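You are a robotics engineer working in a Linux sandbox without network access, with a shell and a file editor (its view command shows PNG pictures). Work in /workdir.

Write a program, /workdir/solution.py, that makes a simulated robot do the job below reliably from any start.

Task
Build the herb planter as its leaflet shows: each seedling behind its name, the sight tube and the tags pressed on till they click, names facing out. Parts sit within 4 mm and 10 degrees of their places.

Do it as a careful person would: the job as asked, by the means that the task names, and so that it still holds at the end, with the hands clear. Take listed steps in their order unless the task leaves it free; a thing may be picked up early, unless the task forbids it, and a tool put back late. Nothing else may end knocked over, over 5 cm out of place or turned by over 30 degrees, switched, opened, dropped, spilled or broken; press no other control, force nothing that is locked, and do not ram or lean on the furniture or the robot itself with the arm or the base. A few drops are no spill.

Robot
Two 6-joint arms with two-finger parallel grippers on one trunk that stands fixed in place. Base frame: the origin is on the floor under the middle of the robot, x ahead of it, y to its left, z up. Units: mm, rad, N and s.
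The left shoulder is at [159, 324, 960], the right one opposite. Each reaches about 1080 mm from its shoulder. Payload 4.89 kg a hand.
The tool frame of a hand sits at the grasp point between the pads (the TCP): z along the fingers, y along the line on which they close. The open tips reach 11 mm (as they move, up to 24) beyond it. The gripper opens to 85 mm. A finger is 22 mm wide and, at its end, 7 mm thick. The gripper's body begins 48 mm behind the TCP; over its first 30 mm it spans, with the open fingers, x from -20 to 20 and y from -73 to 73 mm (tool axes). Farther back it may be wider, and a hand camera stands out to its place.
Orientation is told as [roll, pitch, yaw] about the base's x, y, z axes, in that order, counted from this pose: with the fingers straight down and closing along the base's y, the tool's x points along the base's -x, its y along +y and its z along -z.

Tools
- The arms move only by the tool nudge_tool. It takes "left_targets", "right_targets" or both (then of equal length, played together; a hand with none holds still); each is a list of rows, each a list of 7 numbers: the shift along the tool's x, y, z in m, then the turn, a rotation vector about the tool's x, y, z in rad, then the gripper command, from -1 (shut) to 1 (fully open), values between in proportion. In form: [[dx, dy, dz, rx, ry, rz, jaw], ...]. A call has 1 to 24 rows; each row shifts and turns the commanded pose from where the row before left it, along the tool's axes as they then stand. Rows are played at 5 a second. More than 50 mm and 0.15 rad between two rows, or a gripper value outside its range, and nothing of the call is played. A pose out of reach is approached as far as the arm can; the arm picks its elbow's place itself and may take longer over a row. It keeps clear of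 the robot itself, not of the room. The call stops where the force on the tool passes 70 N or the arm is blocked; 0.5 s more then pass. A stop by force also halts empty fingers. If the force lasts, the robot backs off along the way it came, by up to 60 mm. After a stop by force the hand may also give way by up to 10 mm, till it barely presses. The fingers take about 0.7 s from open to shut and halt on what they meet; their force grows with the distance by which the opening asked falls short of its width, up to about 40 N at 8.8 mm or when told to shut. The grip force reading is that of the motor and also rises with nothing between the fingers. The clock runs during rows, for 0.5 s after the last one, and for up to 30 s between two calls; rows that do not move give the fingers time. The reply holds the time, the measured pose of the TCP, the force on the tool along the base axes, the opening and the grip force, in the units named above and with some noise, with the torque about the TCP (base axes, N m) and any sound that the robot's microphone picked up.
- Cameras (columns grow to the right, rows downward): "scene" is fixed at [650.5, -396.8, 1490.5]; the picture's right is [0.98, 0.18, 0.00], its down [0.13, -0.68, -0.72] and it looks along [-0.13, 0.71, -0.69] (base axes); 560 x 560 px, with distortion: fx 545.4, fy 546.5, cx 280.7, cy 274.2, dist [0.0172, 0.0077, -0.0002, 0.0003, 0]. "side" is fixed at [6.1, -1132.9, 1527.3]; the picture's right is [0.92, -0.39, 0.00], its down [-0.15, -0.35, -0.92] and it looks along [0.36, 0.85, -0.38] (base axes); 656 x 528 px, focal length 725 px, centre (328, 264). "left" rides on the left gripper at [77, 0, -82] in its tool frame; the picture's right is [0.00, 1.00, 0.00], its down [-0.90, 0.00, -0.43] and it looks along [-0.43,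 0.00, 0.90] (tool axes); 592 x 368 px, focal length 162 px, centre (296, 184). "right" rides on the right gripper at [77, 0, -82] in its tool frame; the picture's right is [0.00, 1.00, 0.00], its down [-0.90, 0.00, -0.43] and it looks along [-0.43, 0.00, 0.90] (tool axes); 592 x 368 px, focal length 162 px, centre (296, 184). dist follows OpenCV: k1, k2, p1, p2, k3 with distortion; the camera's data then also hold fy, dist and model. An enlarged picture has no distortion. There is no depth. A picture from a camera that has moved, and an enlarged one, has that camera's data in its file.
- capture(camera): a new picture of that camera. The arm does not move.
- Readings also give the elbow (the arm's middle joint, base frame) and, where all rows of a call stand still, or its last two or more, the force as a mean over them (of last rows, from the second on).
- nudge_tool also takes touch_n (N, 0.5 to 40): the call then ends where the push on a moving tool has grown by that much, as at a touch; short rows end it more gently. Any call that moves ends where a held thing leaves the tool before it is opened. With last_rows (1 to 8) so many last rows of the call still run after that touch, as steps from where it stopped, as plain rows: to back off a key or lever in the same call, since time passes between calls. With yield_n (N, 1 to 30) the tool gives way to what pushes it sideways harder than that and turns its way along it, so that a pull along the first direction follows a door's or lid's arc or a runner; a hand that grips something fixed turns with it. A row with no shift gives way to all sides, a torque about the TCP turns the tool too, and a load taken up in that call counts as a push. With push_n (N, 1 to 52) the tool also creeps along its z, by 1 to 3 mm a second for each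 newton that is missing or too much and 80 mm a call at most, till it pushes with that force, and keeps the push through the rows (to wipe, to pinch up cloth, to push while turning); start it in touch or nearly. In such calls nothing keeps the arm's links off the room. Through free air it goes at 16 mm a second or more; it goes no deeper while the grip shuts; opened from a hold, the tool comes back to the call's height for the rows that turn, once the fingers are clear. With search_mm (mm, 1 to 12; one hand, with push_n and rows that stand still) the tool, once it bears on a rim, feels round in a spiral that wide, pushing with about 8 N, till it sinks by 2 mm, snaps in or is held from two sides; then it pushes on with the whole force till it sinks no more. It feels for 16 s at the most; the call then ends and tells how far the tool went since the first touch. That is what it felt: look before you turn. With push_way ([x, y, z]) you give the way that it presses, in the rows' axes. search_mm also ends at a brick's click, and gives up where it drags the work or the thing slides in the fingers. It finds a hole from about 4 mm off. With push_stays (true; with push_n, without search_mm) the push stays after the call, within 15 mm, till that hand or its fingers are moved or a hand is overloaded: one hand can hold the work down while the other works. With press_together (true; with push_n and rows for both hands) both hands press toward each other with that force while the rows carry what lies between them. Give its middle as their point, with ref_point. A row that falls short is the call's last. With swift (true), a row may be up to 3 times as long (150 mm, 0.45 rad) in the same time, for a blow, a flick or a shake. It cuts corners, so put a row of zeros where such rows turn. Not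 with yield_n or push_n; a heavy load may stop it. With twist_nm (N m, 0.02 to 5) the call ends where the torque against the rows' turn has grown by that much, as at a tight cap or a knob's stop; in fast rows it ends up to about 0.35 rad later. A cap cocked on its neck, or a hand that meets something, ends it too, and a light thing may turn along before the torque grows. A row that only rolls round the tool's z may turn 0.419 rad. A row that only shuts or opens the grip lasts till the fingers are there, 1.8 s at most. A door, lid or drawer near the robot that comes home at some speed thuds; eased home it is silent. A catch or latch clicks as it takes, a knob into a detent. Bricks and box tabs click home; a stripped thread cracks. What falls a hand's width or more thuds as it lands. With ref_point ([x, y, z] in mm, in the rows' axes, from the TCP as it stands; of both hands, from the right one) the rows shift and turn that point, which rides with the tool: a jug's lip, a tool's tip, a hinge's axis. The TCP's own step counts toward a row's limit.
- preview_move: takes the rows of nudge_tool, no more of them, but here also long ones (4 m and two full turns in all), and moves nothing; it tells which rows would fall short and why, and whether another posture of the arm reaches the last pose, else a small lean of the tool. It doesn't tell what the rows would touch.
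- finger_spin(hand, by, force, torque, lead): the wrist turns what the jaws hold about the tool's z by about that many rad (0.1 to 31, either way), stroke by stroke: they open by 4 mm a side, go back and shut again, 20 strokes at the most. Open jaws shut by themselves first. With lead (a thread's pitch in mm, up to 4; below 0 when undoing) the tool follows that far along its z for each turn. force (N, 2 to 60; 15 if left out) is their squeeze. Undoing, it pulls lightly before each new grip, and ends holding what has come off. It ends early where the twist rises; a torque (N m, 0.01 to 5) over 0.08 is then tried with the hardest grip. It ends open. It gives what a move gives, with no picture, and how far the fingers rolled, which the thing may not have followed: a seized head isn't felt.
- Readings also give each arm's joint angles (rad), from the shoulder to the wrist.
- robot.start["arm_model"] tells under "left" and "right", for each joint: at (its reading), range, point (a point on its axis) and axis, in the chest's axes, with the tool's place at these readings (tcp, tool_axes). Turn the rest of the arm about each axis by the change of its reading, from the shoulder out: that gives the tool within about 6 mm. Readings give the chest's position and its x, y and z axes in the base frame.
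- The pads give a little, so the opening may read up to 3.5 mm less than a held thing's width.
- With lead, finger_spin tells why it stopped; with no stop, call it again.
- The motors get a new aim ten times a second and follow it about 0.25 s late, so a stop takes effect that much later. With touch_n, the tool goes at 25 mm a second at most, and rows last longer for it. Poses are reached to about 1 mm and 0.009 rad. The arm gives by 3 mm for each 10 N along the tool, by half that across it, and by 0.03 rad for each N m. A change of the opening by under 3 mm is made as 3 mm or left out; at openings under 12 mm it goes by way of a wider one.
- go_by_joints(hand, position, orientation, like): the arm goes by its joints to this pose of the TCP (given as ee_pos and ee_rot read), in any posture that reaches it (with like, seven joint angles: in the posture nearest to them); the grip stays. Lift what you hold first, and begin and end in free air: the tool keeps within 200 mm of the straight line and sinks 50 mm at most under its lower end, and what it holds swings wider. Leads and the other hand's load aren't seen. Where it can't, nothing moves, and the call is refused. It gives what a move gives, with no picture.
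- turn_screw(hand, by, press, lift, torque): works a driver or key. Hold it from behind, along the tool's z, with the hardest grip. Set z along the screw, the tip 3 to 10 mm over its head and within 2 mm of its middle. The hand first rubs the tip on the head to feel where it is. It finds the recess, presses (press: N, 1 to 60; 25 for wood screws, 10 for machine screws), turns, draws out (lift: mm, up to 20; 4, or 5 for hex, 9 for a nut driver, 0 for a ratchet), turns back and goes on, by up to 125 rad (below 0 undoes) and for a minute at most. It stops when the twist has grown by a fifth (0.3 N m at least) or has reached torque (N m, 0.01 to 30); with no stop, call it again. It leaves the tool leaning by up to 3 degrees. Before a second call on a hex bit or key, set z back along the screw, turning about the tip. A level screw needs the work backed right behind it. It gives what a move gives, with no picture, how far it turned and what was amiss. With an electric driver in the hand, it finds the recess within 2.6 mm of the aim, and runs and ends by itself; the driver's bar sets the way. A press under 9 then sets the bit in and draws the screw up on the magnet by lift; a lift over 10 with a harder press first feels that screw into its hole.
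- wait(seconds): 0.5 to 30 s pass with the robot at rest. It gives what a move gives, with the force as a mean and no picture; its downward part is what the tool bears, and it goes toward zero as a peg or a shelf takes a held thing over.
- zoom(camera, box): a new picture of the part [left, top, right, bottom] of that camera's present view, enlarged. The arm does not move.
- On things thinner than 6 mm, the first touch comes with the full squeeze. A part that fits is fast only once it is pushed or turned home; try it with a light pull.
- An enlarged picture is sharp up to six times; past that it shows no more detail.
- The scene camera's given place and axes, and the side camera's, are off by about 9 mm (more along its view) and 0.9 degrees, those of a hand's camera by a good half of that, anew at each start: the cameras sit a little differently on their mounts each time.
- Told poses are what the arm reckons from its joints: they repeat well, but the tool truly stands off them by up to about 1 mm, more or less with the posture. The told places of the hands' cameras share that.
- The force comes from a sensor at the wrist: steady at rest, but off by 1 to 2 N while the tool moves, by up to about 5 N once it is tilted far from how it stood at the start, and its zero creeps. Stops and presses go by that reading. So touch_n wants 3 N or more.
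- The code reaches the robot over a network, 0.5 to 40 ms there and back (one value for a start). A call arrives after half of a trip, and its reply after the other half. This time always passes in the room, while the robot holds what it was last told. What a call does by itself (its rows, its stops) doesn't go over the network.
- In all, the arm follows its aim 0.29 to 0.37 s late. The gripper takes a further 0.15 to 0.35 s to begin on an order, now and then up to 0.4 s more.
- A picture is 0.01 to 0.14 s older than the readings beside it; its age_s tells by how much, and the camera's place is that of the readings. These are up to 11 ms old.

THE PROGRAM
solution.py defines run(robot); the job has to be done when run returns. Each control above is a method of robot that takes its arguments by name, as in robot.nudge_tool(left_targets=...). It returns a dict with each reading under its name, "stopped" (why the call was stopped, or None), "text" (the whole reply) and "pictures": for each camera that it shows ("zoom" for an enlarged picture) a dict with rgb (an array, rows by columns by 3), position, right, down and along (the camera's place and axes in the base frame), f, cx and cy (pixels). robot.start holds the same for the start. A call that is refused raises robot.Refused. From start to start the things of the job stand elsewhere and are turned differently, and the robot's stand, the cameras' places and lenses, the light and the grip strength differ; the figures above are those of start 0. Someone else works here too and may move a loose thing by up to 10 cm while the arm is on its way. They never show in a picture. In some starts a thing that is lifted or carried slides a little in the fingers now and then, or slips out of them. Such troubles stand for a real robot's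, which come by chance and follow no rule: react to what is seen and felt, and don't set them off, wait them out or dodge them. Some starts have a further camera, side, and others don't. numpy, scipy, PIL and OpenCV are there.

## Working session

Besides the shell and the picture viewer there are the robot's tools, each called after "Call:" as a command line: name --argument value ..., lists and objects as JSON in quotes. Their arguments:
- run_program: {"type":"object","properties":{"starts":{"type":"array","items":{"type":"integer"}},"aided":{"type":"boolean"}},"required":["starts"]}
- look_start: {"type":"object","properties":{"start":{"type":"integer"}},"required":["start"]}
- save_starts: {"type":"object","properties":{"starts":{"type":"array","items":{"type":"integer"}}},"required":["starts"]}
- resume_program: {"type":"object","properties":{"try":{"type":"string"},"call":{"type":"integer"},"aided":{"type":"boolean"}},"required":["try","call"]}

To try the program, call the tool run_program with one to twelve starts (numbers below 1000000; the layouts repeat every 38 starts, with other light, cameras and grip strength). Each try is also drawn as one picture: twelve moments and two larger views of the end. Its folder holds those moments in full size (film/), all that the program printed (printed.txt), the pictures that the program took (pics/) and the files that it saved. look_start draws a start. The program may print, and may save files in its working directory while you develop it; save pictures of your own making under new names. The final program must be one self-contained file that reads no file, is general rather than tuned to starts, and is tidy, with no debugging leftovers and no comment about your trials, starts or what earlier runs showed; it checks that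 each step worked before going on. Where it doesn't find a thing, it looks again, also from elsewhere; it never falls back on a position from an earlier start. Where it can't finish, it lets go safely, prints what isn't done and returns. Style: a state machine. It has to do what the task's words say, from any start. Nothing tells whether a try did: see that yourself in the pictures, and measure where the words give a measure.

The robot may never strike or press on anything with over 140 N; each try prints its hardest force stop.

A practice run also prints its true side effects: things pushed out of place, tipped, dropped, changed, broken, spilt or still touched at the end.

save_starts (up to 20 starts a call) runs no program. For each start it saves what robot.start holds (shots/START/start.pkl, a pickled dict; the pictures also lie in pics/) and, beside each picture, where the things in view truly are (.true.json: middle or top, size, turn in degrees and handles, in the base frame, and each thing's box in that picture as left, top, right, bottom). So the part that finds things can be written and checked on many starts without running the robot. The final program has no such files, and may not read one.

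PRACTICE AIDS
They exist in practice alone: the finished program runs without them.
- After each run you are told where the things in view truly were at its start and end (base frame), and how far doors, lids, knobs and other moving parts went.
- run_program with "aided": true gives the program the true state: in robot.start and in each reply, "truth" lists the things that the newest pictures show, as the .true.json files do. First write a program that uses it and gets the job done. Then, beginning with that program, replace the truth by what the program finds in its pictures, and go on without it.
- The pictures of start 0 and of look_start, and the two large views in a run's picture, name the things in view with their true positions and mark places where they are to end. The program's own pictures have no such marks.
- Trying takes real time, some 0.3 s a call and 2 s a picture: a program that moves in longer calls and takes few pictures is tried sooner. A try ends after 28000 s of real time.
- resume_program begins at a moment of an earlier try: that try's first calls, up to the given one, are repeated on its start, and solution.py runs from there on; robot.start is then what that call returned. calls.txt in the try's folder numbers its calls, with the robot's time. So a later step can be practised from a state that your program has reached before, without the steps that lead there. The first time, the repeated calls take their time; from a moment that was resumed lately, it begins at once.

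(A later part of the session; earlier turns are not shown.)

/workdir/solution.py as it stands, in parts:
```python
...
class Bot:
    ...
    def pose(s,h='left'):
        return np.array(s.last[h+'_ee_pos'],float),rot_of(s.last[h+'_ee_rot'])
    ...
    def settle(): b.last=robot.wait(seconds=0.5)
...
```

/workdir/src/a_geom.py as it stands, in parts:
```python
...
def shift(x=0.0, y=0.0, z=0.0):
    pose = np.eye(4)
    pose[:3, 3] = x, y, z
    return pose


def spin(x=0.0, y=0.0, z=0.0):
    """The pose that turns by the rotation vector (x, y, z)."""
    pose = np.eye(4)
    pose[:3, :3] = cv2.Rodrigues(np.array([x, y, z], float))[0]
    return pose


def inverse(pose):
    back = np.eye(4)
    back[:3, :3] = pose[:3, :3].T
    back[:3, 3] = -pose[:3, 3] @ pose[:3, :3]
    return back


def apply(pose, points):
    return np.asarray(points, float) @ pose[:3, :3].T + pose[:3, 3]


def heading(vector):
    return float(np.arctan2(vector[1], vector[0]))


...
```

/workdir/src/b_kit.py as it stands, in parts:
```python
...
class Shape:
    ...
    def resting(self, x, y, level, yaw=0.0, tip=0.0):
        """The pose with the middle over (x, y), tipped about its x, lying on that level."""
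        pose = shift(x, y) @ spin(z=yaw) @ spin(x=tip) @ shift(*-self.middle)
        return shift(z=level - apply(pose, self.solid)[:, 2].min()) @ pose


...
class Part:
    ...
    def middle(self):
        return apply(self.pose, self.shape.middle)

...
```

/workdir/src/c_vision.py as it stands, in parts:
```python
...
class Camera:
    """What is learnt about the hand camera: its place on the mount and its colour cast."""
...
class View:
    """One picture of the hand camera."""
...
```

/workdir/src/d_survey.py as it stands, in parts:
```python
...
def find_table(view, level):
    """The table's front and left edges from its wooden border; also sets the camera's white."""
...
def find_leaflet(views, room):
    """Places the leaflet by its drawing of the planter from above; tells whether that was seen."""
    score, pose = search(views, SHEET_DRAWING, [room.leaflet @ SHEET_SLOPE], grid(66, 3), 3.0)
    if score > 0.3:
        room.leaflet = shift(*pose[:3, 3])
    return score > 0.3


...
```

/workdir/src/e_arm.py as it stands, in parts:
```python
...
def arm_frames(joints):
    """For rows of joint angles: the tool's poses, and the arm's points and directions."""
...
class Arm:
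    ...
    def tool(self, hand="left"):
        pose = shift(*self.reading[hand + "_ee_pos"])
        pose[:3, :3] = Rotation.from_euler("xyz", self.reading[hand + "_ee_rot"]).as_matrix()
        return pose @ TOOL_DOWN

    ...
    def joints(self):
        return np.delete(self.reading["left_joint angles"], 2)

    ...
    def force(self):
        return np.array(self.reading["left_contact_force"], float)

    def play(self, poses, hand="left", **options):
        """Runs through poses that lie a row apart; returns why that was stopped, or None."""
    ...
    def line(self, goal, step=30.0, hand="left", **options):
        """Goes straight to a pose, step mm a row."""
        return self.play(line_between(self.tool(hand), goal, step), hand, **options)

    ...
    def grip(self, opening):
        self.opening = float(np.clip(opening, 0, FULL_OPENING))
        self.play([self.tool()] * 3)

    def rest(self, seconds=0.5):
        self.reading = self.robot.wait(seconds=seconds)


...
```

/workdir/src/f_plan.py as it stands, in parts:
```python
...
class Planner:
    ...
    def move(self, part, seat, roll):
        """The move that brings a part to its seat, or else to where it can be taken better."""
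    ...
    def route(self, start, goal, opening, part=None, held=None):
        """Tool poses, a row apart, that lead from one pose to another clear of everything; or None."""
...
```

View /workdir/v/a.png

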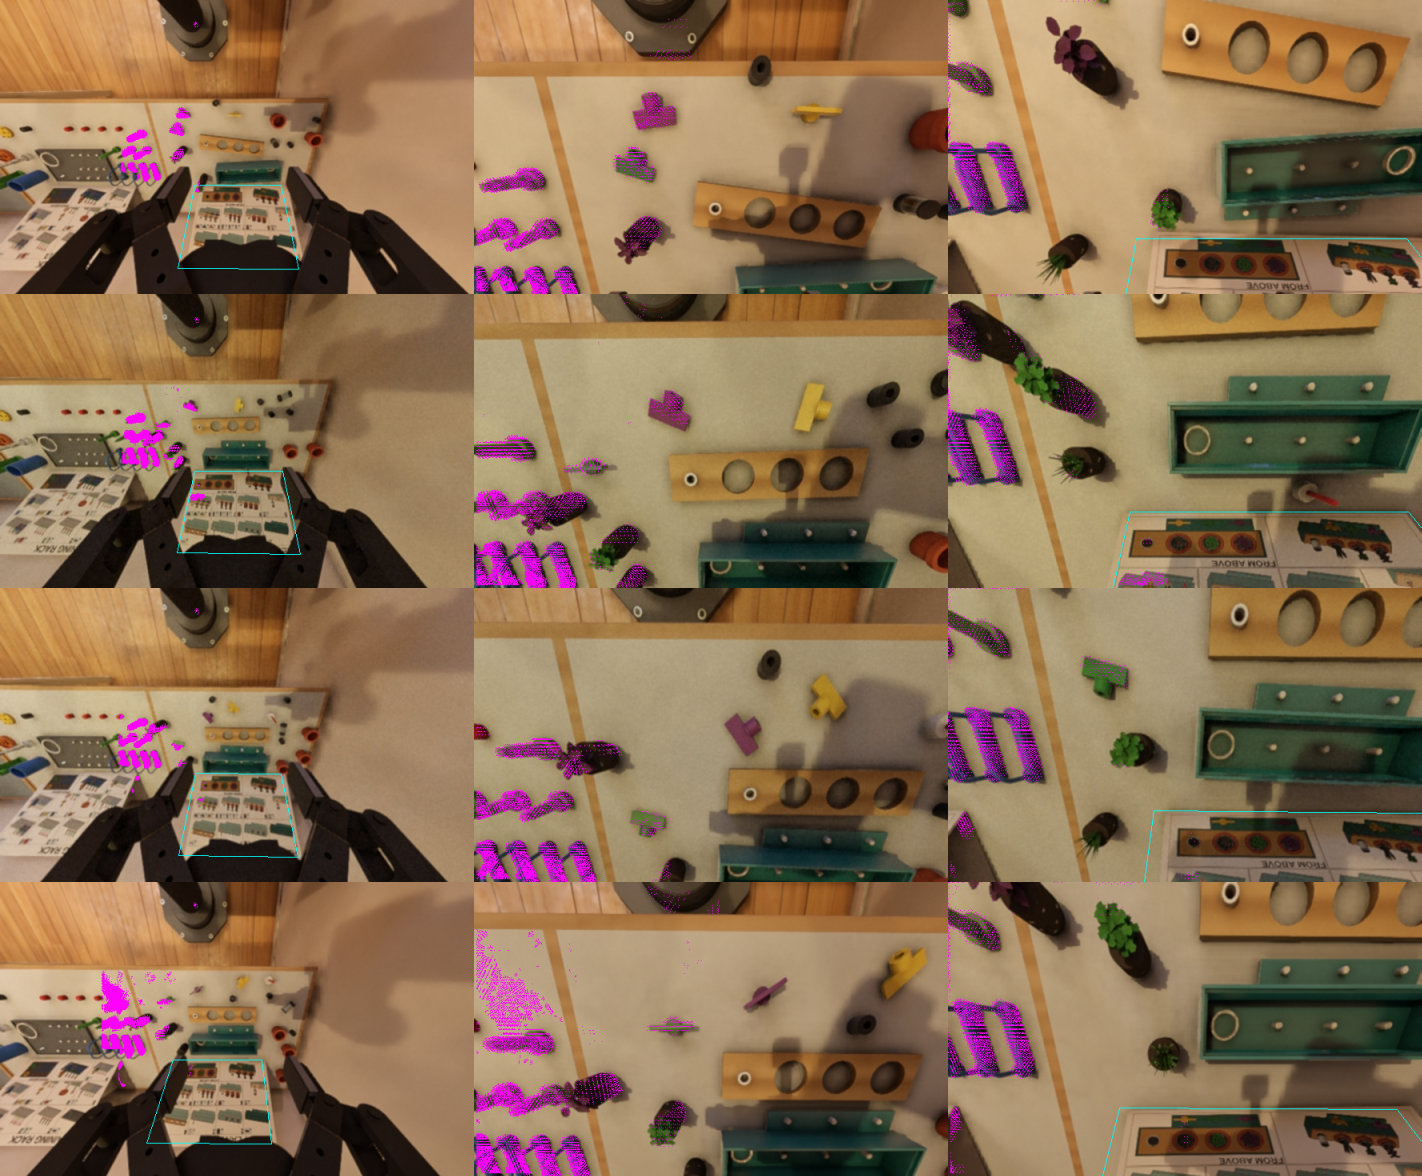

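```bash
cd /workdir && sed -i 's/if score > 0.3:\n        room.leaflet/XX/; s/score > 0.3:$/score > 0.15:/; s/return score > 0.3$/return score > 0.15/' src/d_survey.py && cat > build.py <<'EOF'
import sys,glob
files=sorted(glob.glob('src/[a-%s]_*.py'%sys.argv[1]))+sys.argv[2:]
open('solution.py','w').write('\n\n'.join(open(f).read().strip('\n')+'\n' for f in files))
compile(open('solution.py').read(),'solution.py','exec')
EOF
cat > truth.py <<'EOF'
def kind_of(n):
    for k in ('trough','deck','wick','float','tube','pot','basil','coriander','chive'):
        if k in n: return k
    for k in ('purple','green','yellow'):
        if k in n and 'tag' in n: return k+' tag'
def true_part(t):
    k=kind_of(t['name'])
    if k is None: return None
    c=np.array(t['centre'],float);R=spin(z=rad(t['yaw']));m=SHAPES[k].middle
    if k=='trough': return Part(k,shift(*c)@R@shift(0,16.5,-32))
    if t['tilt']>45:
        if k in TAGS: return Part(k,shift(*c)@R@spin(x=rad(t['tilt']))@shift(z=-17))
        return Part(k,shift(*c)@R@spin(y=rad(t['tilt']))@shift(*-m))
    if k in TAGS or k=='deck' or True:
        h={'basil':51,'coriander':51,'chive':51,'float':42.5,'wick':12.5,'pot':25,'tube':23,'deck':11.1}.get(k,17)
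        return Part(k,shift(c[0],c[1],c[2]-h)@R)
EOF
cat > probe.py <<'EOF'
def run(robot):
    import time
    arm=Arm(robot);log=open('log.txt','w')
    def P(*a): print(*a,file=log,flush=True)
    arm.line(shift(350,-450,1150)@TOOL_DOWN,45,'right')
    arm.line(shift(480,300,1150)@TOOL_DOWN,45);arm.rest()
    r=robot.capture(camera='left');cam=Camera();v=View(r['pictures']['left'],cam,85)
    room=find_table(v,740.);find_leaflet([v],room)
    T={(t['name'],tuple(t['centre'])):t for t in r['truth']+robot.start['truth']}
    parts=[]
    for t in T.values():
        p=true_part(t)
        if p and all(np.linalg.norm(p.middle-q.middle)>5 for q in parts):
            p.pose=p.shape.resting(*p.middle[:2],740.,0,0)@spin(z=heading(p.pose[:3,0])) if p.upright and p.kind!='trough' else p.pose
            parts.append(p)
    P(len(parts),T.values().__iter__().__next__())
    pl=Planner(room,parts);tr=[p for p in parts if p.kind=='trough'][0].pose
    steps=[('wick',x,0,3.2,25) for x in STATIONS]+[('float',GAUGE,0,3.2,14),('deck',0,0,58,86),('tube',GAUGE,0,71,88)]+[('pot',x,0,32,72) for x in STATIONS]+[(h,x,0,36,82) for h,x in zip(HERBS,STATIONS)]+[(h,x,SHELF_PEGS,8,20) for h,x in zip(TAGS,STATIONS)]
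    done=[]
    def show(tag):
        P('   ',tag,'F',arm.force.round(1),'w',arm.width,'|',arm.reading['stopped'],'|',[l for l in arm.reading['text'].split('\n') if not l.startswith(('left_','right_','time','chest'))])
    def truth(kind,near):
        r=robot.capture(camera='left')
        c=[(np.linalg.norm(np.array(t['centre'])-near),t) for t in r['truth'] if kind_of(t['name'])==kind]
        return min(c,key=lambda x:x[0])[1] if c else None
    for kind,x,y,z,entry in steps:
        part=[p for p in parts if p.kind==kind and p not in done][0];done.append(part)
        for attempt in range(3):
            t0=time.process_time();m=pl.move(part,tr@shift(x,y,z),arm.joints[5])
            if m is None: P(kind,'NO PLAN');break
            G=part.pose@m.grasp;D=m.goal@m.grasp
            P(kind,'final',m.final,'tilt pick %.0f place %.0f open %.0f t %.1f'%(np.degrees(np.arccos(-G[2,2])),np.degrees(np.arccos(-D[2,2])),m.opening,time.process_time()-t0))
            hover=shift(z=75)@G;arm.opening=m.opening
            way=pl.route(arm.tool(),hover,m.opening)
            if way is None: P('NO ROUTE');break
            if arm.play(way): show('travel')
            arm.settle(hover);arm.line(shift(z=15)@G,15);arm.line(G,5,touch_n=8);show('at grasp');arm.settle(G)
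            arm.grip(0);show('shut');held=inverse(arm.tool())@part.pose
            arm.line(hover,15);show('lifted')
            up=(entry-z+10) if m.final else 15
            way=pl.route(arm.tool(),shift(z=up+25)@D,m.width,part,held)
            if way is None: P('NO ROUTE2');break
            if arm.play(way): show('carry')
            arm.settle(shift(z=up+25)@D);arm.rest()
            t=truth(kind,apply(arm.tool()@held,part.shape.middle))
            if t:
                e=np.array(t['centre'])-apply(arm.tool()@held,part.shape.middle);P('    in hand err',e.round(1),'yaw',t['yaw'],'tilt',t['tilt'])
            arm.line(shift(z=up-6)@D,10);arm.settle(shift(z=up-6)@D)
            arm.line(shift(z=-6)@D,3,touch_n=6);show('down')
            P('    foot z',(apply(arm.tool()@held,(0,0,0))-m.goal[:3,3]+(0,0,z if m.final else 0)).round(1))
            if m.final and (kind in TAGS or kind=='tube' or apply(arm.tool()@held,(0,0,0))[2]>740+z+6):
                way=(arm.tool()[:3,:3].T@(0,0,-1)).tolist()
                arm.play([arm.tool()]*5,push_n=30 if kind in TAGS or kind=='tube' else 10,search_mm=4,push_way=way);show('search')
                P('    foot z',(apply(arm.tool()@held,(0,0,0))-m.goal[:3,3]+(0,0,z)).round(1))
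            arm.grip(m.width+6);show('open')
            arm.line(shift(z=60)@arm.tool(),15);arm.rest()
            t=truth(kind,apply(m.goal,part.shape.middle))
            if t: P('    rests',(apply(inverse(tr),t['centre']) if m.final else np.array(t['centre'])-apply(m.goal,part.shape.middle)).round(1),'yaw',t['yaw'],'tilt',t['tilt'])
            part.pose=m.goal
            if m.final: break
            if t and t['tilt']<20: part.pose=shift(*t['centre'][:2],740)@spin(z=rad(t['yaw']))
    arm.line(shift(z=100)@arm.tool())
EOF
python3 build.py f truth.py probe.py
```

```text
(no output)
```

Call:
run_program --starts '[1]' --aided true

```text
start 1: the program ran to its end; ended at 1026 s after 667 calls; force stops 0; side effects: pressed on wally+ with the arm or base; picture: runs/008_start1/film.png
truly, at the start (base frame, mm): planter trough middle [681.0, 295.0, 772.0], turned -90.0 degrees; planter deck middle [561.0, 253.0, 751.0], turned -88.0 degrees; felt wick middle [470.0, 382.0, 753.0], turned 87.0 degrees; herb pot middle [808.0, 577.0, 765.0], turned -179.0 degrees; basil seedling middle [600.0, -23.0, 791.0], turned -76.0 degrees; felt wick middle [516.0, 427.0, 753.0], turned 150.0 degrees; herb pot middle [665.0, 515.0, 765.0], turned 134.0 degrees; coriander seedling middle [650.0, 46.0, 791.0], turned -78.0 degrees; felt wick middle [507.0, 494.0, 753.0], turned 63.0 degrees; herb pot middle [658.0, 614.0, 765.0], turned 26.0 degrees; chive seedling middle [721.0, 52.0, 791.0], turned -77.0 degrees; water float middle [761.0, 345.0, 783.0], turned -2.0 degrees; purple name tag middle [482.0, 127.0, 748.0], turned 69.0 degrees; green name tag middle [549.0, 15.0, 757.0], turned -86.0 degrees; yellow name tag middle [483.0, 306.0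, 748.0], turned -11.0 degrees; sight tube middle [451.0, 466.0, 753.0], turned 113.0 degrees
truly, at the end (base frame, mm): planter trough middle [701.0, 181.0, 772.0], turned -102.0 degrees; planter deck middle [717.0, 178.0, 809.0], turned -102.0 degrees; felt wick middle [478.0, 379.0, 753.0], turned 75.0 degrees; herb pot middle [847.0, 603.0, 765.0], turned -158.0 degrees; basil seedling middle [582.0, 123.0, 791.0], turned -91.0 degrees; felt wick middle [723.0, 206.0, 760.0], turned 129.0 degrees; herb pot middle [689.0, 349.0, 765.0], turned 158.0 degrees; coriander seedling middle [537.0, 468.0, 791.0], turned -30.0 degrees; felt wick middle [710.0, 141.0, 760.0], turned 46.0 degrees; herb pot middle [693.0, 622.0, 765.0], turned 22.0 degrees; chive seedling middle [721.0, -2.0, 758.0], turned -40.0 degrees; water float middle [698.0, 78.0, 790.0], turned 7.0 degrees; purple name tag middle [482.0, 127.0, 748.0], turned 69.0 degrees; green name tag middle [644.0, 325.0, 757.0], turned -85.0 degrees; yellow name tag middle [641.0, 257.0, 757.0], turned -91.0 degrees; sight tube middle [696.0, 78.0, 835.0], turned -123.0 degrees
```

```bash
cd /workdir && ls runs/008_start1 && cut -c1-260 runs/008_start1/log.txt | head -75
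```

```text
calls.txt
film
film.png
log.txt
pics
printed.txt
solution.py
16 {'name': 'planter trough', 'centre': [681.0, 295.0, 772.0], 'size': [270.0, 103.0, 64.0], 'yaw': -90.0, 'tilt': 0, 'foot_top_z': [740.0, 804.0]}
wick final False tilt pick 0 place 0 open 44 t 1.0
    at grasp F [-0.4 -0.1  0.5] w 44.0 | None | ["left joints allow a turn about the tool's z of: [2.967, -2.967]"]
    shut F [ 0.  -0.4 -0.5] w 14.9 | None | ["left joints allow a turn about the tool's z of: [2.967, -2.967]"]
    lifted F [-0.2  0.3 -0.5] w 14.9 | None | ["left joints allow a turn about the tool's z of: [2.967, -2.967]"]
    in hand err [-1.2 -0.1  0.7] yaw 85.0 tilt 1
    down F [ 0.2 -0.4  0.6] w 14.9 | stopped in row 6 (left hand): the force on the tool changed by as much as was asked; the commanded pose now lies on the row's line, as far along as the tool got | ["left joints allow a turn about the tool's z of: [2.967, -2
    foot z [ 0.1 -0.2 -0. ]
    open F [ 0.  -0.1  0.6] w 27.6 | None | ["left joints allow a turn about the tool's z of: [2.967, -2.967]"]
    rests [-1.   0.   0.5] yaw 84.0 tilt 0
wick final False tilt pick 0 place 0 open 44 t 1.1
    at grasp F [-0.5  0.   0.2] w 43.7 | None | ["left joints allow a turn about the tool's z of: [2.967, -3.142]"]
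    shut F [-0.5  0.   0.1] w 14.9 | None | ["left joints allow a turn about the tool's z of: [2.967, -2.967]"]
    lifted F [-0.6 -0.4  0. ] w 14.9 | None | ["left joints allow a turn about the tool's z of: [2.967, -3.142]"]
    in hand err [ 0.8 -0.5  0.8] yaw 84.0 tilt 0
    down F [ 0.  -0.2  1.2] w 14.9 | stopped in row 6 (left hand): the force on the tool changed by as much as was asked; the commanded pose now lies on the row's line, as far along as the tool got | ["left joints allow a turn about the tool's z of: [2.967, -2
    foot z [ 0.3 -0.  -0.2]
    open F [0.  0.4 1. ] w 27.6 | None | ["left joints allow a turn about the tool's z of: [2.967, -2.967]"]
    rests [1.  0.  0.5] yaw 84.0 tilt 0
wick final False tilt pick 0 place 0 open 44 t 1.0
    at grasp F [-0.4 -0.3  0. ] w 43.7 | None | ["left joints allow a turn about the tool's z of: [2.967, -2.967]"]
    shut F [0.  0.1 0.2] w 15.2 | None | ["left joints allow a turn about the tool's z of: [2.967, -2.967]"]
    lifted F [ 0.  -0.1 -0.2] w 15.2 | None | ["left joints allow a turn about the tool's z of: [2.967, -3.142]"]
    in hand err [1.  0.9 0.2] yaw 75.0 tilt 0
    down F [-0.1 -0.3  1.7] w 15.2 | stopped in row 6 (left hand): the force on the tool changed by as much as was asked; the commanded pose now lies on the row's line, as far along as the tool got | ["left joints allow a turn about the tool's z of: [2.967, -2
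    foot z [ 0.2  0.2 -0.4]
    open F [ 0.  -0.5  0.3] w 27.9 | None | ["left joints allow a turn about the tool's z of: [2.967, -2.967]"]
    rests [1.  1.  0.5] yaw 75.0 tilt 0
wick final True tilt pick 0 place 0 open 44 t 1.0
    at grasp F [ 0.1 -0.2  0.4] w 44.0 | None | ["left joints allow a turn about the tool's z of: [2.967, -2.967]"]
    shut F [-0.3 -0.6  0.4] w 15.5 | None | ["left joints allow a turn about the tool's z of: [2.967, -2.967]"]
    lifted F [-0.5 -0.7  0. ] w 15.5 | None | ["left joints allow a turn about the tool's z of: [2.967, -2.967]"]
    in hand err [0.4 0.1 0.2] yaw 135.0 tilt 0
    down F [-0.1 -0.6  1.3] w 15.5 | stopped in row 5 (left hand): the force on the tool changed by as much as was asked; the commanded pose now lies on the row's line, as far along as the tool got | ["left joints allow a turn about the tool's z of: [2.967, -2
    foot z [ 0.3  0.3 23.7]
    search F [-0.4 -0.5  1.7] w 15.5 | stopped in row 5 (left hand): it sank and bears again, or is held from two sides; the commanded pose is now the measured one | ["left joints allow a turn about the tool's z of: [2.967, -2.967]", 'the left tool went since 
    foot z [-1.6 -0.3 23.7]
    open F [-0.2  0.1  0.2] w 27.6 | None | ["left joints allow a turn about the tool's z of: [2.967, -2.967]"]
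    rests [-27.   -1.5  20. ] yaw 140.0 tilt 0
wick final True tilt pick 0 place 0 open 44 t 0.8
    at grasp F [-0.1 -0.3  0.1] w 43.7 | None | ["left joints allow a turn about the tool's z of: [2.793, -3.142]"]
    shut F [-0.3 -0.4  0.8] w 15.5 | None | ["left joints allow a turn about the tool's z of: [2.793, -3.142]"]
    lifted F [ 0.1 -0.3  0. ] w 15.5 | None | ["left joints allow a turn about the tool's z of: [2.793, -3.142]"]
    in hand err [ 0.4 -0.4  0.2] yaw 46.0 tilt 0
    down F [ 0.3 -0.3  1.3] w 15.5 | stopped in row 5 (left hand): the force on the tool changed by as much as was asked; the commanded pose now lies on the row's line, as far along as the tool got | ["left joints allow a turn about the tool's z of: [2.967, -2
    foot z [-0.5 -0.5 24.1]
    search F [-0.2 -0.8  1.1] w 15.5 | stopped in row 5 (left hand): it sank and bears again, or is held from two sides; the commanded pose is now the measured one | ["left joints allow a turn about the tool's z of: [2.967, -2.967]", 'the left tool went since 
    foot z [-2.9 -1.6 23.7]
    open F [-0.1 -0.5  0.6] w 27.6 | None | ["left joints allow a turn about the tool's z of: [2.967, -2.967]"]
    rests [39.  -2.5 20. ] yaw 58.0 tilt 0
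float final False tilt pick 55 place 55 open 29 t 0.3
    at grasp F [-2.8 -1.2  2.4] w 27.6 | None | ["left joints allow a turn about the tool's z of: [2.967, -3.142]"]
    shut F [-2.6 -1.3  2.8] w 6.8 | None | ["left joints allow a turn about the tool's z of: [2.967, -3.142]"]
    lifted F [-2.3 -1.4  1.9] w 6.8 | None | ["left joints allow a turn about the tool's z of: [2.967, -3.142]"]
    in hand err [0.6 0.7 1.2] yaw 30.0 tilt 0
    down F [ 0.  -0.7  2.9] w 6.8 | stopped in row 5 (left hand): the force on the tool changed by as much as was asked; the commanded pose now lies on the row's line, as far along as the tool got | ["left joints allow a turn about the tool's z of: [3.142, -2.
    foot z [-0.1 -1.1 -0.2]
    open F [-0.1 -0.9  2.2] w 12.7 | None | ["left joints allow a turn about the tool's z of: [3.142, -2.793]"]
    rests [ 0.  -1.   0.8] yaw 30.0 tilt 0
float final True tilt pick 0 place 0 open 29 t 1.0
    at grasp F [ 0.  -0.2  0.3] w 28.8 | None | ["left joints allow a turn about the tool's z of: [3.142, -2.793]"]
    shut F [ 0.2 -0.6  0.4] w 6.8 | None | ["left joints allow a turn about the tool's z of: [3.142, -2.793]"]
    lifted F [ 0.1 -0.4 -0.3] w 6.8 | None | ["left joints allow a turn about the tool's z of: [3.142, -2.793]"]
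    in hand err [ 0.4 -0.7  0.2] yaw 0.0 tilt 0
    down F [ 0.1 -0.1  0.5] w 6.8 | stopped in row 4 (left hand): the force on the tool changed by as much as was asked; the commanded pose now lies on the row's line, as far along as the tool got | ["left joints allow a turn about the tool's z of: [3.142, -2.
    foot z [-0.2  1.3 13.4]
    search F [2.2 2.7 8. ] w 6.8 | None | ["left joints allow a turn about the tool's z of: [3.142, -2.793]", 'the left tool went since the first touch: [-3.6, -3.2, -1.6]']
    foot z [-2.3 -1.4  5.3]
    open F [-0.5 -0.6  0.4] w 12.7 | None | ["left joints allow a turn about the tool's z of: [3.142, -2.793]"]
    rests [104.   -2.5  50. ] yaw 21.0 tilt 0
deck final True tilt pick 0 place 0 open 84 t 0.0
    at grasp F [ 0.1 -0.5  0.6] w 84.0 | None | ["left joints allow a turn about the tool's z of: [4.712, -1.396]"]
    shut F [ 0.5 -0.1  0.8] w 61.7 | None | ["left joints allow a turn about the tool's z of: [4.712, -1.396]"]
    lifted F [ 0.1 -0.1 -1.3] w 61.7 | None | ["left joints allow a turn about the tool's z of: [4.712, -1.396]"]
    in hand err [-1.3 -0.4  4.3] yaw -90.0 tilt 1
```

View /workdir/runs/008_start1/film.png

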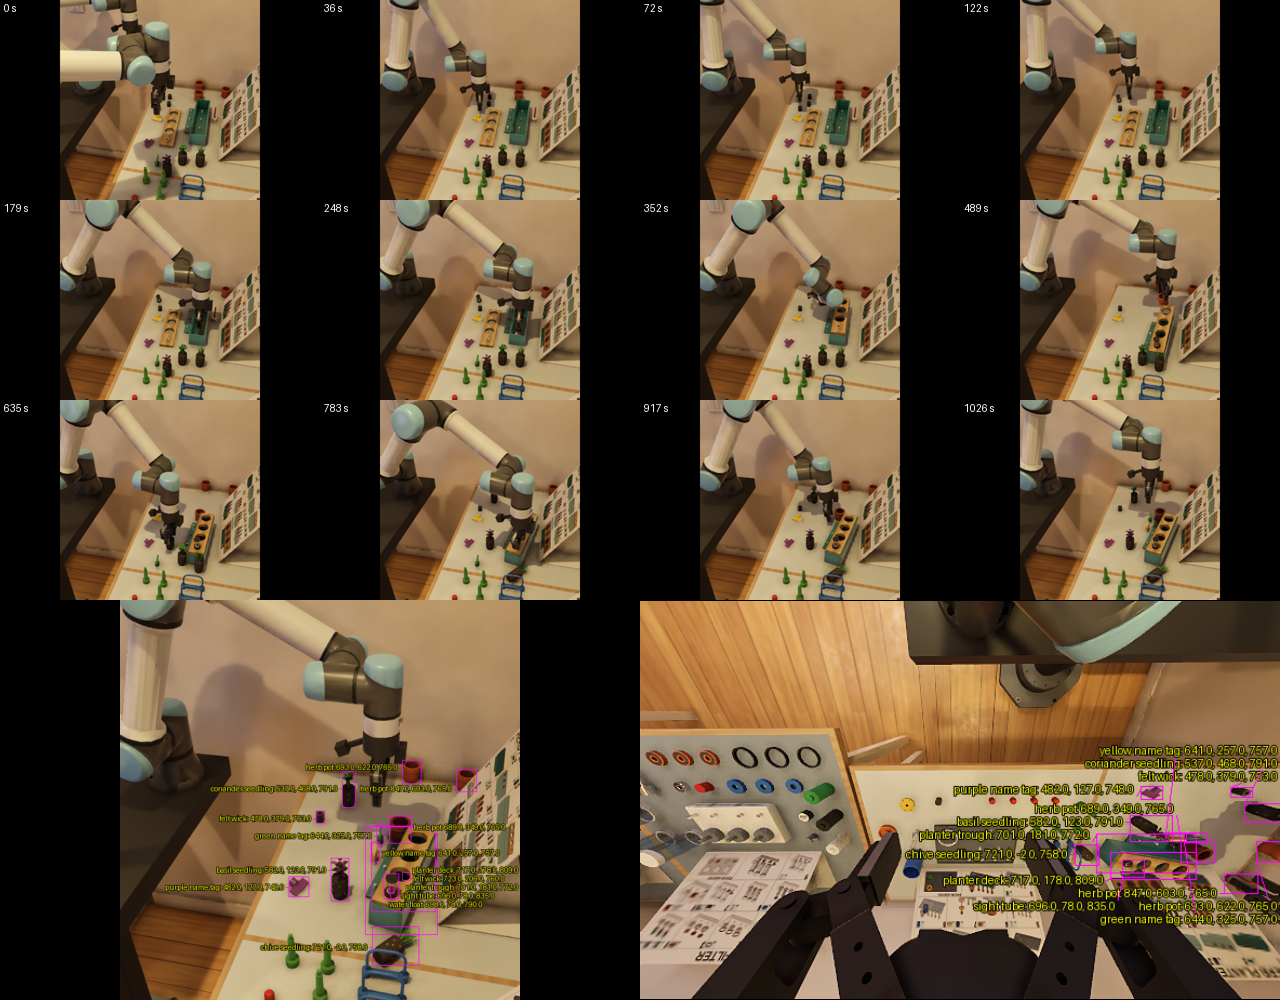

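```bash
cd /workdir && cat > lg.sh <<'EOF'
sed -e 's/\["left joints allow[^"]*"[, ]*//; s/the commanded pose now lies on the row.s line, as far along as the tool got//; s/stopped in row \([0-9]*\) (left hand): /r\1 /; s/the force on the tool changed by as much as was asked;/TOUCH/; s/| None |//; s/the commanded pose is now the measured one//; s/the left tool went since the first touch/went/' "$@"
EOF
sh lg.sh runs/008_start1/log.txt | tail -n +76 | grep -v -e 'lifted F' -e 'open F' | cut -c1-220 | head -70; sh lg.sh runs/008_start1/log.txt | grep -e went | head -2; grep -i -n -e 'click' -e sound -e heard runs/008_start1/log.txt | cut -c1-50; cat runs/008_start1/printed.txt | head; sed -n '20,26p' runs/008_start1/calls.txt | cut -c1-200
```

```text
    down F [ 0.2 -0.5  1.6] w 61.7 | r11 TOUCH  | "stopped in row 11 (left hand): the force on the tool changed by as much as was asked; the commanded pose now lies on the row's line, as far along as the tool got"]
    foot z [ 0.9 -0.  63.9]
    rests [ 0.  -1.5 75. ] yaw -90.0 tilt 6
tube final False tilt pick 30 place 62 open 45 t 0.1
    travel F [-1.3  0.1  0.7] w 45.3 | r18 the arm was blocked (forearm on something outside);  | 'the left forearm leant on something, up to 51 N', 'hardest press of base, trunk or arm so far: 50 N', 'stops so far: 1', 
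    at grasp F [-2.2 -0.1  1.3] w 45.3 | r6 the arm was blocked (forearm on something outside);  | 'the left forearm leant on something, up to 47 N', 'hardest press of base, trunk or arm so far: 72 N', 'stops so far: 6',
    shut F [-2.1 -0.5  0.9] w 26.4  'hardest press of base, trunk or arm so far: 72 N', 'stops so far: 9']
    carry F [-2.2 -0.6  0.9] w 26.4 | r3 the arm was blocked;  | 'the left forearm leant on something, up to 38 N', 'hardest press of base, trunk or arm so far: 72 N', 'stops so far: 11', 'stopped in row 3 (left hand): t
    in hand err [-9.8 -5.4  0.9] yaw -101.0 tilt 2
    down F [ 3.7  3.2 -0.3] w 26.4  'hardest press of base, trunk or arm so far: 72 N', 'stops so far: 11']
    foot z [ 5.4 11.1 17.1]
    rests [-5.   6.   0.1] yaw -113.0 tilt 0
tube final True tilt pick 0 place 0 open 49 t 1.0
    at grasp F [-0.1 -0.7  1.2] w 49.3  'hardest press of base, trunk or arm so far: 72 N', 'stops so far: 11']
    shut F [ 0.1 -0.5  0.7] w 26.0  'hardest press of base, trunk or arm so far: 72 N', 'stops so far: 11']
    in hand err [-0.5  1.1  0.7] yaw -105.0 tilt 0
    down F [-0.9 -0.1  0.8] w 26.0 | r6 TOUCH  | 'hardest press of base, trunk or arm so far: 72 N', 'stops so far: 11', "stopped in row 6 (left hand): the force on the tool changed by as much as was asked; the commanded
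    foot z [-0.2 -0.7 83.2]
    search F [-2.8 -0.6  3.8] w 26.0 | r5 it sank and bears again, or is held from two sides;  | 'went: [-1.2, -0.5, -9.2]', 'heard: snap', 'hardest press of base, trunk or arm so far: 72 N', 'stops so far: 11', 'stopped
    foot z [-0.6 -0.9 74. ]
    rests [103.   -2.5  99. ] yaw -105.0 tilt 6
pot final True tilt pick 17 place 17 open 74 t 0.3
    travel F [ 0.2 -0.9  0.9] w 73.5 | r22 the arm was blocked (forearm on something outside);  | 'the left forearm leant on something, up to 51 N', 'hardest press of base, trunk or arm so far: 72 N', 'stops so far: 12',
    at grasp F [-0.3  0.5  1.8] w 73.5 | r11 the arm was blocked (forearm on something outside);  | 'the left forearm leant on something, up to 69 N', 'hardest press of base, trunk or arm so far: 76 N', 'stops so far: 17
    shut F [ 0.1 -0.8  1. ] w 0.0  'the left forearm leant on something, up to 30 N', 'hardest press of base, trunk or arm so far: 97 N', 'stops so far: 20']
    carry F [-0.1 -1.1  1.2] w 0.0 | r3 the arm was blocked;  | 'the left forearm leant on something, up to 38 N', 'hardest press of base, trunk or arm so far: 97 N', 'stops so far: 22', 'stopped in row 3 (left hand): th
    in hand err [-46.9 104.8 -98.7] yaw 134.0 tilt 0
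    down F [-0.9 -0.7  1.3] w 0.0  'hardest press of base, trunk or arm so far: 97 N', 'stops so far: 22']
    foot z [12.7 20.8 17.7]
    rests [-220.   -32.5   25. ] yaw 134.0 tilt 0
pot final True tilt pick 0 place 0 open 74 t 0.6
    travel F [-0.3 -0.3  0.5] w 74.4 | r7 the arm was blocked (forearm on something outside);  | 'the left forearm leant on something, up to 22 N', 'hardest press of base, trunk or arm so far: 97 N', 'stops so far: 23', 
    at grasp F [-0.2 -0.2  0.5] w 74.4 | r15 the arm was blocked (forearm on something outside);  | 'the left forearm leant on something, up to 68 N', 'hardest press of base, trunk or arm so far: 97 N', 'stops so far: 27
    shut F [-1.6 -0.8  6.5] w 50.8 | r1 the arm was blocked (forearm on something outside);  | 'the left forearm leant on something, up to 71 N', 'hardest press of base, trunk or arm so far: 97 N', 'stops so far: 29', 's
    carry F [-0.3  0.2  1.1] w 50.8 | r3 the arm was blocked;  | 'the left forearm leant on something, up to 26 N', 'hardest press of base, trunk or arm so far: 97 N', 'stops so far: 31', 'stopped in row 3 (left hand): t
    in hand err [ 4.8 -4.5  1.2] yaw 153.0 tilt 12
    down F [0.1 2.4 1.6] w 50.8 | r6 TOUCH  | 'hardest press of base, trunk or arm so far: 97 N', 'stops so far: 31', "stopped in row 6 (left hand): the force on the tool changed by as much as was asked; the commanded po
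    foot z [-0.   7.5 66.3]
    search F [-0.7  1.5  2.5] w 50.8 | r5 it sank and bears again, or is held from two sides;  | 'went: [-1.1, 9.3, -30.0]', 'hardest press of base, trunk or arm so far: 97 N', 'stops so far: 31', 'stopped in row 5 (left
    foot z [-1.7 14.4 35.9]
    rests [-48.   -7.5  25. ] yaw 159.0 tilt 0
pot final True tilt pick 25 place 25 open 74 t 0.3
    travel F [ 0.7 -0.4  1.5] w 74.1 | r11 the arm was blocked (forearm on something outside);  | 'the left forearm leant on something, up to 59 N', 'hardest press of base, trunk or arm so far: 97 N', 'stops so far: 32',
    at grasp F [ 0.9 -1.   1.4] w 74.1 | r9 the arm was blocked (forearm on something outside);  | 'the left forearm leant on something, up to 68 N', 'hardest press of base, trunk or arm so far: 97 N', 'stops so far: 37'
    shut F [ 0.4 -0.4  1.3] w 0.0  'hardest press of base, trunk or arm so far: 97 N', 'stops so far: 40']
    in hand err [ -25.8   71.  -104.7] yaw 159.0 tilt 0
    down F [-1.4 -1.6  3.1] w 0.0 | r17 TOUCH  | 'hardest press of base, trunk or arm so far: 97 N', 'stops so far: 41', "stopped in row 17 (left hand): the force on the tool changed by as much as was asked; the commande
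    foot z [17.1 14.9 32. ]
    rests [-48.   -7.5  25. ] yaw 159.0 tilt 0
basil final False tilt pick 0 place 0 open 58 t 0.9
    at grasp F [-0.2 -0.5  1.4] w 58.3  'hardest press of base, trunk or arm so far: 97 N', 'stops so far: 41']
    shut F [-0.7 -0.7  1. ] w 36.0  'hardest press of base, trunk or arm so far: 97 N', 'stops so far: 41']
    in hand err [ 0.3 -0.3 23.1] yaw -90.0 tilt 0
    down F [-0.6 -0.2  1.1] w 36.0 | r6 TOUCH  | 'hardest press of base, trunk or arm so far: 97 N', 'stops so far: 41', "stopped in row 6 (left hand): the force on the tool changed by as much as was asked; the commanded
    foot z [ 0.6 -0.2  0.2]
    rests [ 0.   0.  23.5] yaw -90.0 tilt 0
basil final False tilt pick 0 place 0 open 58 t 1.1
    at grasp F [-0.7 -0.1  1.3] w 58.0  'hardest press of base, trunk or arm so far: 97 N', 'stops so far: 41']
    shut F [-0.3 -0.1  1.2] w 36.0  'hardest press of base, trunk or arm so far: 97 N', 'stops so far: 41']
    in hand err [ 1.3 -0.1 23.8] yaw -90.0 tilt 0
    down F [-0.4  0.3  1.2] w 36.0 | r6 TOUCH  | 'hardest press of base, trunk or arm so far: 97 N', 'stops so far: 41', "stopped in row 6 (left hand): the force on the tool changed by as much as was asked; the commanded
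    foot z [ 0.   0.1 -0.1]
    rests [ 1.   0.  23.5] yaw -90.0 tilt 0
basil final False tilt pick 0 place 0 open 58 t 1.1
    at grasp F [-0.4 -0.4  1.2] w 58.0  'hardest press of base, trunk or arm so far: 97 N', 'stops so far: 41']
    shut F [-0.7 -0.5  1.2] w 36.0  'hardest press of base, trunk or arm so far: 97 N', 'stops so far: 41']
    in hand err [-0.4  0.5 23.4] yaw -91.0 tilt 0
    down F [-0.1 -0.4  2.2] w 36.0 | r5 TOUCH  | 'hardest press of base, trunk or arm so far: 97 N', 'stops so far: 41', "stopped in row 5 (left hand): the force on the tool changed by as much as was asked; the commanded
    foot z [ 0.2 -0.8  0. ]
    rests [ 0.   0.  23.5] yaw -91.0 tilt 0
    search F [-0.4 -0.5  1.7] w 15.5 | r5 it sank and bears again, or is held from two sides;  | 'went: [-2.4, -1.3, 0.0]', 'stopped in row 5 (left hand): it sank and bears again, or is held from two sides; the commanded pose is now the measured one']
    search F [-0.2 -0.8  1.1] w 15.5 | r5 it sank and bears again, or is held from two sides;  | 'went: [-2.8, -1.2, -0.3]', 'stopped in row 5 (left hand): it sank and bears again, or is held from two sides; the commanded pose is now the measured one']
98:    search F [-2.8 -0.6  3.8] w 26.0 | stopped 
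20 29.6 s wait
21 29.6 s capture
22 31.1 s nudge_tool
23 32.1 s nudge_tool
24 33.2 s nudge_tool
25 34.3 s nudge_tool
26 36.1 s nudge_tool
```

```bash
cd /workdir
cat > probe2.py <<'EOF'
def run(robot):
    arm=Arm(robot)
    arm.line(shift(350,-450,1150)@TOOL_DOWN,45,'right')
    arm.line(shift(480,300,1150)@TOOL_DOWN,45);arm.rest()
    r=robot.capture(camera='left');cam=Camera();v=View(r['pictures']['left'],cam,85)
    room=find_table(v,740.);print(room.front,room.left)
    for x,z in((room.front+80,900),(room.front+280,900),(room.front+280,1050)):
        arm.line(shift(x,room.left-260,z)@TOOL_DOWN)
        s=arm.line(shift(x,room.left,z)@TOOL_DOWN,4)
        k,w,c,l,li,zz=[a[0] for a in arm_frames(arm.joints)[1]]
        print(str(s)[30:80],'tcp',arm.tool()[:3,3].round(),'knee',k.round(),'wrist',w.round(),'left',l.round(2))
        arm.line(shift(y=-80)@arm.tool())
    robot.capture(camera='scene')
    T=shift(room.front+200,room.left-150,900)@spin(z=-np.pi/2)@TOOL_DOWN@spin(y=rad(60))
    arm.opening=0
    arm.line(T);s=arm.line(shift(y=260)@T,5,touch_n=5)
    print(str(s)[30:80],apply(arm.tool(),[(11,0,24),(-11,0,24)]).round(1))
    arm.line(T)
EOF
python3 build.py f truth.py probe2.py
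```

```text
(no output)
```

Call:
run_program --starts '[1,15]' --aided true

```text
start 1: the program ran to its end; ended at 60 s after 21 calls; force stops 0; side effects: none; picture: runs/009_start1/film.png
truly, at the start (base frame, mm): planter trough middle [681.0, 295.0, 772.0], turned -90.0 degrees; planter deck middle [561.0, 253.0, 751.0], turned -88.0 degrees; felt wick middle [470.0, 382.0, 753.0], turned 87.0 degrees; herb pot middle [808.0, 577.0, 765.0], turned -179.0 degrees; basil seedling middle [600.0, -23.0, 791.0], turned -76.0 degrees; felt wick middle [516.0, 427.0, 753.0], turned 150.0 degrees; herb pot middle [665.0, 515.0, 765.0], turned 134.0 degrees; coriander seedling middle [650.0, 46.0, 791.0], turned -78.0 degrees; felt wick middle [507.0, 494.0, 753.0], turned 63.0 degrees; herb pot middle [658.0, 614.0, 765.0], turned 26.0 degrees; chive seedling middle [721.0, 52.0, 791.0], turned -77.0 degrees; water float middle [761.0, 345.0, 783.0], turned -2.0 degrees; purple name tag middle [482.0, 127.0, 748.0], turned 69.0 degrees; green name tag middle [549.0, 15.0, 757.0], turned -86.0 degrees; yellow name tag middle [483.0, 306.0, 748.0], turned -11.0 degrees; sight tube middle [451.0, 466.0, 753.0], turned 113.0 degrees
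truly, at the end (base frame, mm): planter trough middle [681.0, 295.0, 772.0], turned -90.0 degrees; planter deck middle [561.0, 253.0, 751.0], turned -88.0 degrees; felt wick middle [470.0, 382.0, 753.0], turned 87.0 degrees; herb pot middle [808.0, 577.0, 765.0], turned -179.0 degrees; basil seedling middle [600.0, -23.0, 791.0], turned -76.0 degrees; felt wick middle [516.0, 427.0, 753.0], turned 150.0 degrees; herb pot middle [665.0, 515.0, 765.0], turned 134.0 degrees; coriander seedling middle [650.0, 46.0, 791.0], turned -78.0 degrees; felt wick middle [507.0, 494.0, 753.0], turned 63.0 degrees; herb pot middle [658.0, 614.0, 765.0], turned 26.0 degrees; chive seedling middle [721.0, 52.0, 791.0], turned -77.0 degrees; water float middle [761.0, 345.0, 783.0], turned -2.0 degrees; purple name tag middle [482.0, 127.0, 748.0], turned 69.0 degrees; green name tag middle [549.0, 15.0, 757.0], turned -86.0 degrees; yellow name tag middle [483.0, 306.0, 748.0], turned -11.0 degrees; sight tube middle [451.0, 466.0, 753.0], turned 113.0 degrees
397.0 638.0
 the arm was blocked (forearm on something outside tcp [477. 528. 900.] knee [  66.  415. 1385.] wrist [ 325.  581. 1142.] left [-0.54  0.84 -0.  ]
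 the arm was blocked (forearm on something outside tcp [677. 496. 900.] knee [ 226.  471. 1348.] wrist [ 541.  581. 1142.] left [-0.33  0.94 -0.  ]
 the arm was blocked (forearm on something outside tcp [ 676.  492. 1048.] knee [ 177.  453. 1367.] wrist [ 540.  580. 1290.] left [-0.33  0.94 -0.  ]
the force on the tool changed by as much as was as [[596.8 650.  897.9]
 [596.8 639.  878.9]]

start 15: the program ran to its end; ended at 71 s after 22 calls; force stops 1, the hardest at 76 N; side effects: none; picture: runs/009_start15/film.png
truly, at the start (base frame, mm): planter trough middle [579.0, 394.0, 772.0], turned -93.0 degrees; planter deck middle [462.0, 400.0, 751.0], turned -94.0 degrees; felt wick middle [342.0, 470.0, 753.0], turned -163.0 degrees; herb pot middle [544.0, 609.0, 765.0], turned -154.0 degrees; basil seedling middle [487.0, 199.0, 791.0], turned -85.0 degrees; felt wick middle [337.0, 524.0, 753.0], turned 159.0 degrees; herb pot middle [387.0, 588.0, 765.0], turned 95.0 degrees; coriander seedling middle [595.0, 192.0, 791.0], turned -45.0 degrees; felt wick middle [384.0, 459.0, 753.0], turned -7.0 degrees; herb pot middle [726.0, 672.0, 765.0], turned -108.0 degrees; chive seedling middle [575.0, 106.0, 791.0], turned -128.0 degrees; water float middle [376.0, 696.0, 783.0], turned 1.0 degrees; purple name tag middle [346.0, 273.0, 757.0], turned -104.0 degrees; green name tag middle [410.0, 182.0, 748.0], turned 44.0 degrees; yellow name tag middle [355.0, 357.0, 748.0], turned -156.0 degrees; sight tube middle [522.0, 687.0, 753.0], turned -2.0 degrees
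truly, at the end (base frame, mm): planter trough middle [579.0, 394.0, 772.0], turned -93.0 degrees; planter deck middle [462.0, 400.0, 751.0], turned -94.0 degrees; felt wick middle [342.0, 470.0, 753.0], turned -163.0 degrees; herb pot middle [544.0, 609.0, 765.0], turned -154.0 degrees; basil seedling middle [487.0, 199.0, 791.0], turned -85.0 degrees; felt wick middle [337.0, 524.0, 753.0], turned 159.0 degrees; herb pot middle [387.0, 588.0, 765.0], turned 95.0 degrees; coriander seedling middle [595.0, 192.0, 791.0], turned -45.0 degrees; felt wick middle [384.0, 459.0, 753.0], turned -7.0 degrees; herb pot middle [726.0, 672.0, 765.0], turned -108.0 degrees; chive seedling middle [575.0, 106.0, 791.0], turned -128.0 degrees; water float middle [376.0, 696.0, 783.0], turned 1.0 degrees; purple name tag middle [346.0, 273.0, 757.0], turned -104.0 degrees; green name tag middle [410.0, 182.0, 748.0], turned 44.0 degrees; yellow name tag middle [355.0, 357.0, 748.0], turned -156.0 degrees; sight tube middle [522.0, 687.0, 753.0], turned -2.0 degrees
305.0 726.0
 the force on the tool passed its limit at 76 N (t tcp [386. 683. 899.] knee [  57.  403. 1385.] wrist [ 225.  653. 1134.] left [-0.83  0.56 -0.  ]
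 the arm was blocked (forearm on something outside tcp [585. 635. 898.] knee [ 169.  491. 1365.] wrist [ 430.  679. 1141.] left [-0.59  0.81 -0.  ]
 the arm was blocked (forearm on something outside tcp [ 585.  635. 1048.] knee [ 120.  455. 1379.] wrist [ 430.  679. 1291.] left [-0.59  0.81 -0.  ]
the force on the tool changed by as much as was as [[505.4 750.4 900.2]
 [506.  739.1 881.3]]
```

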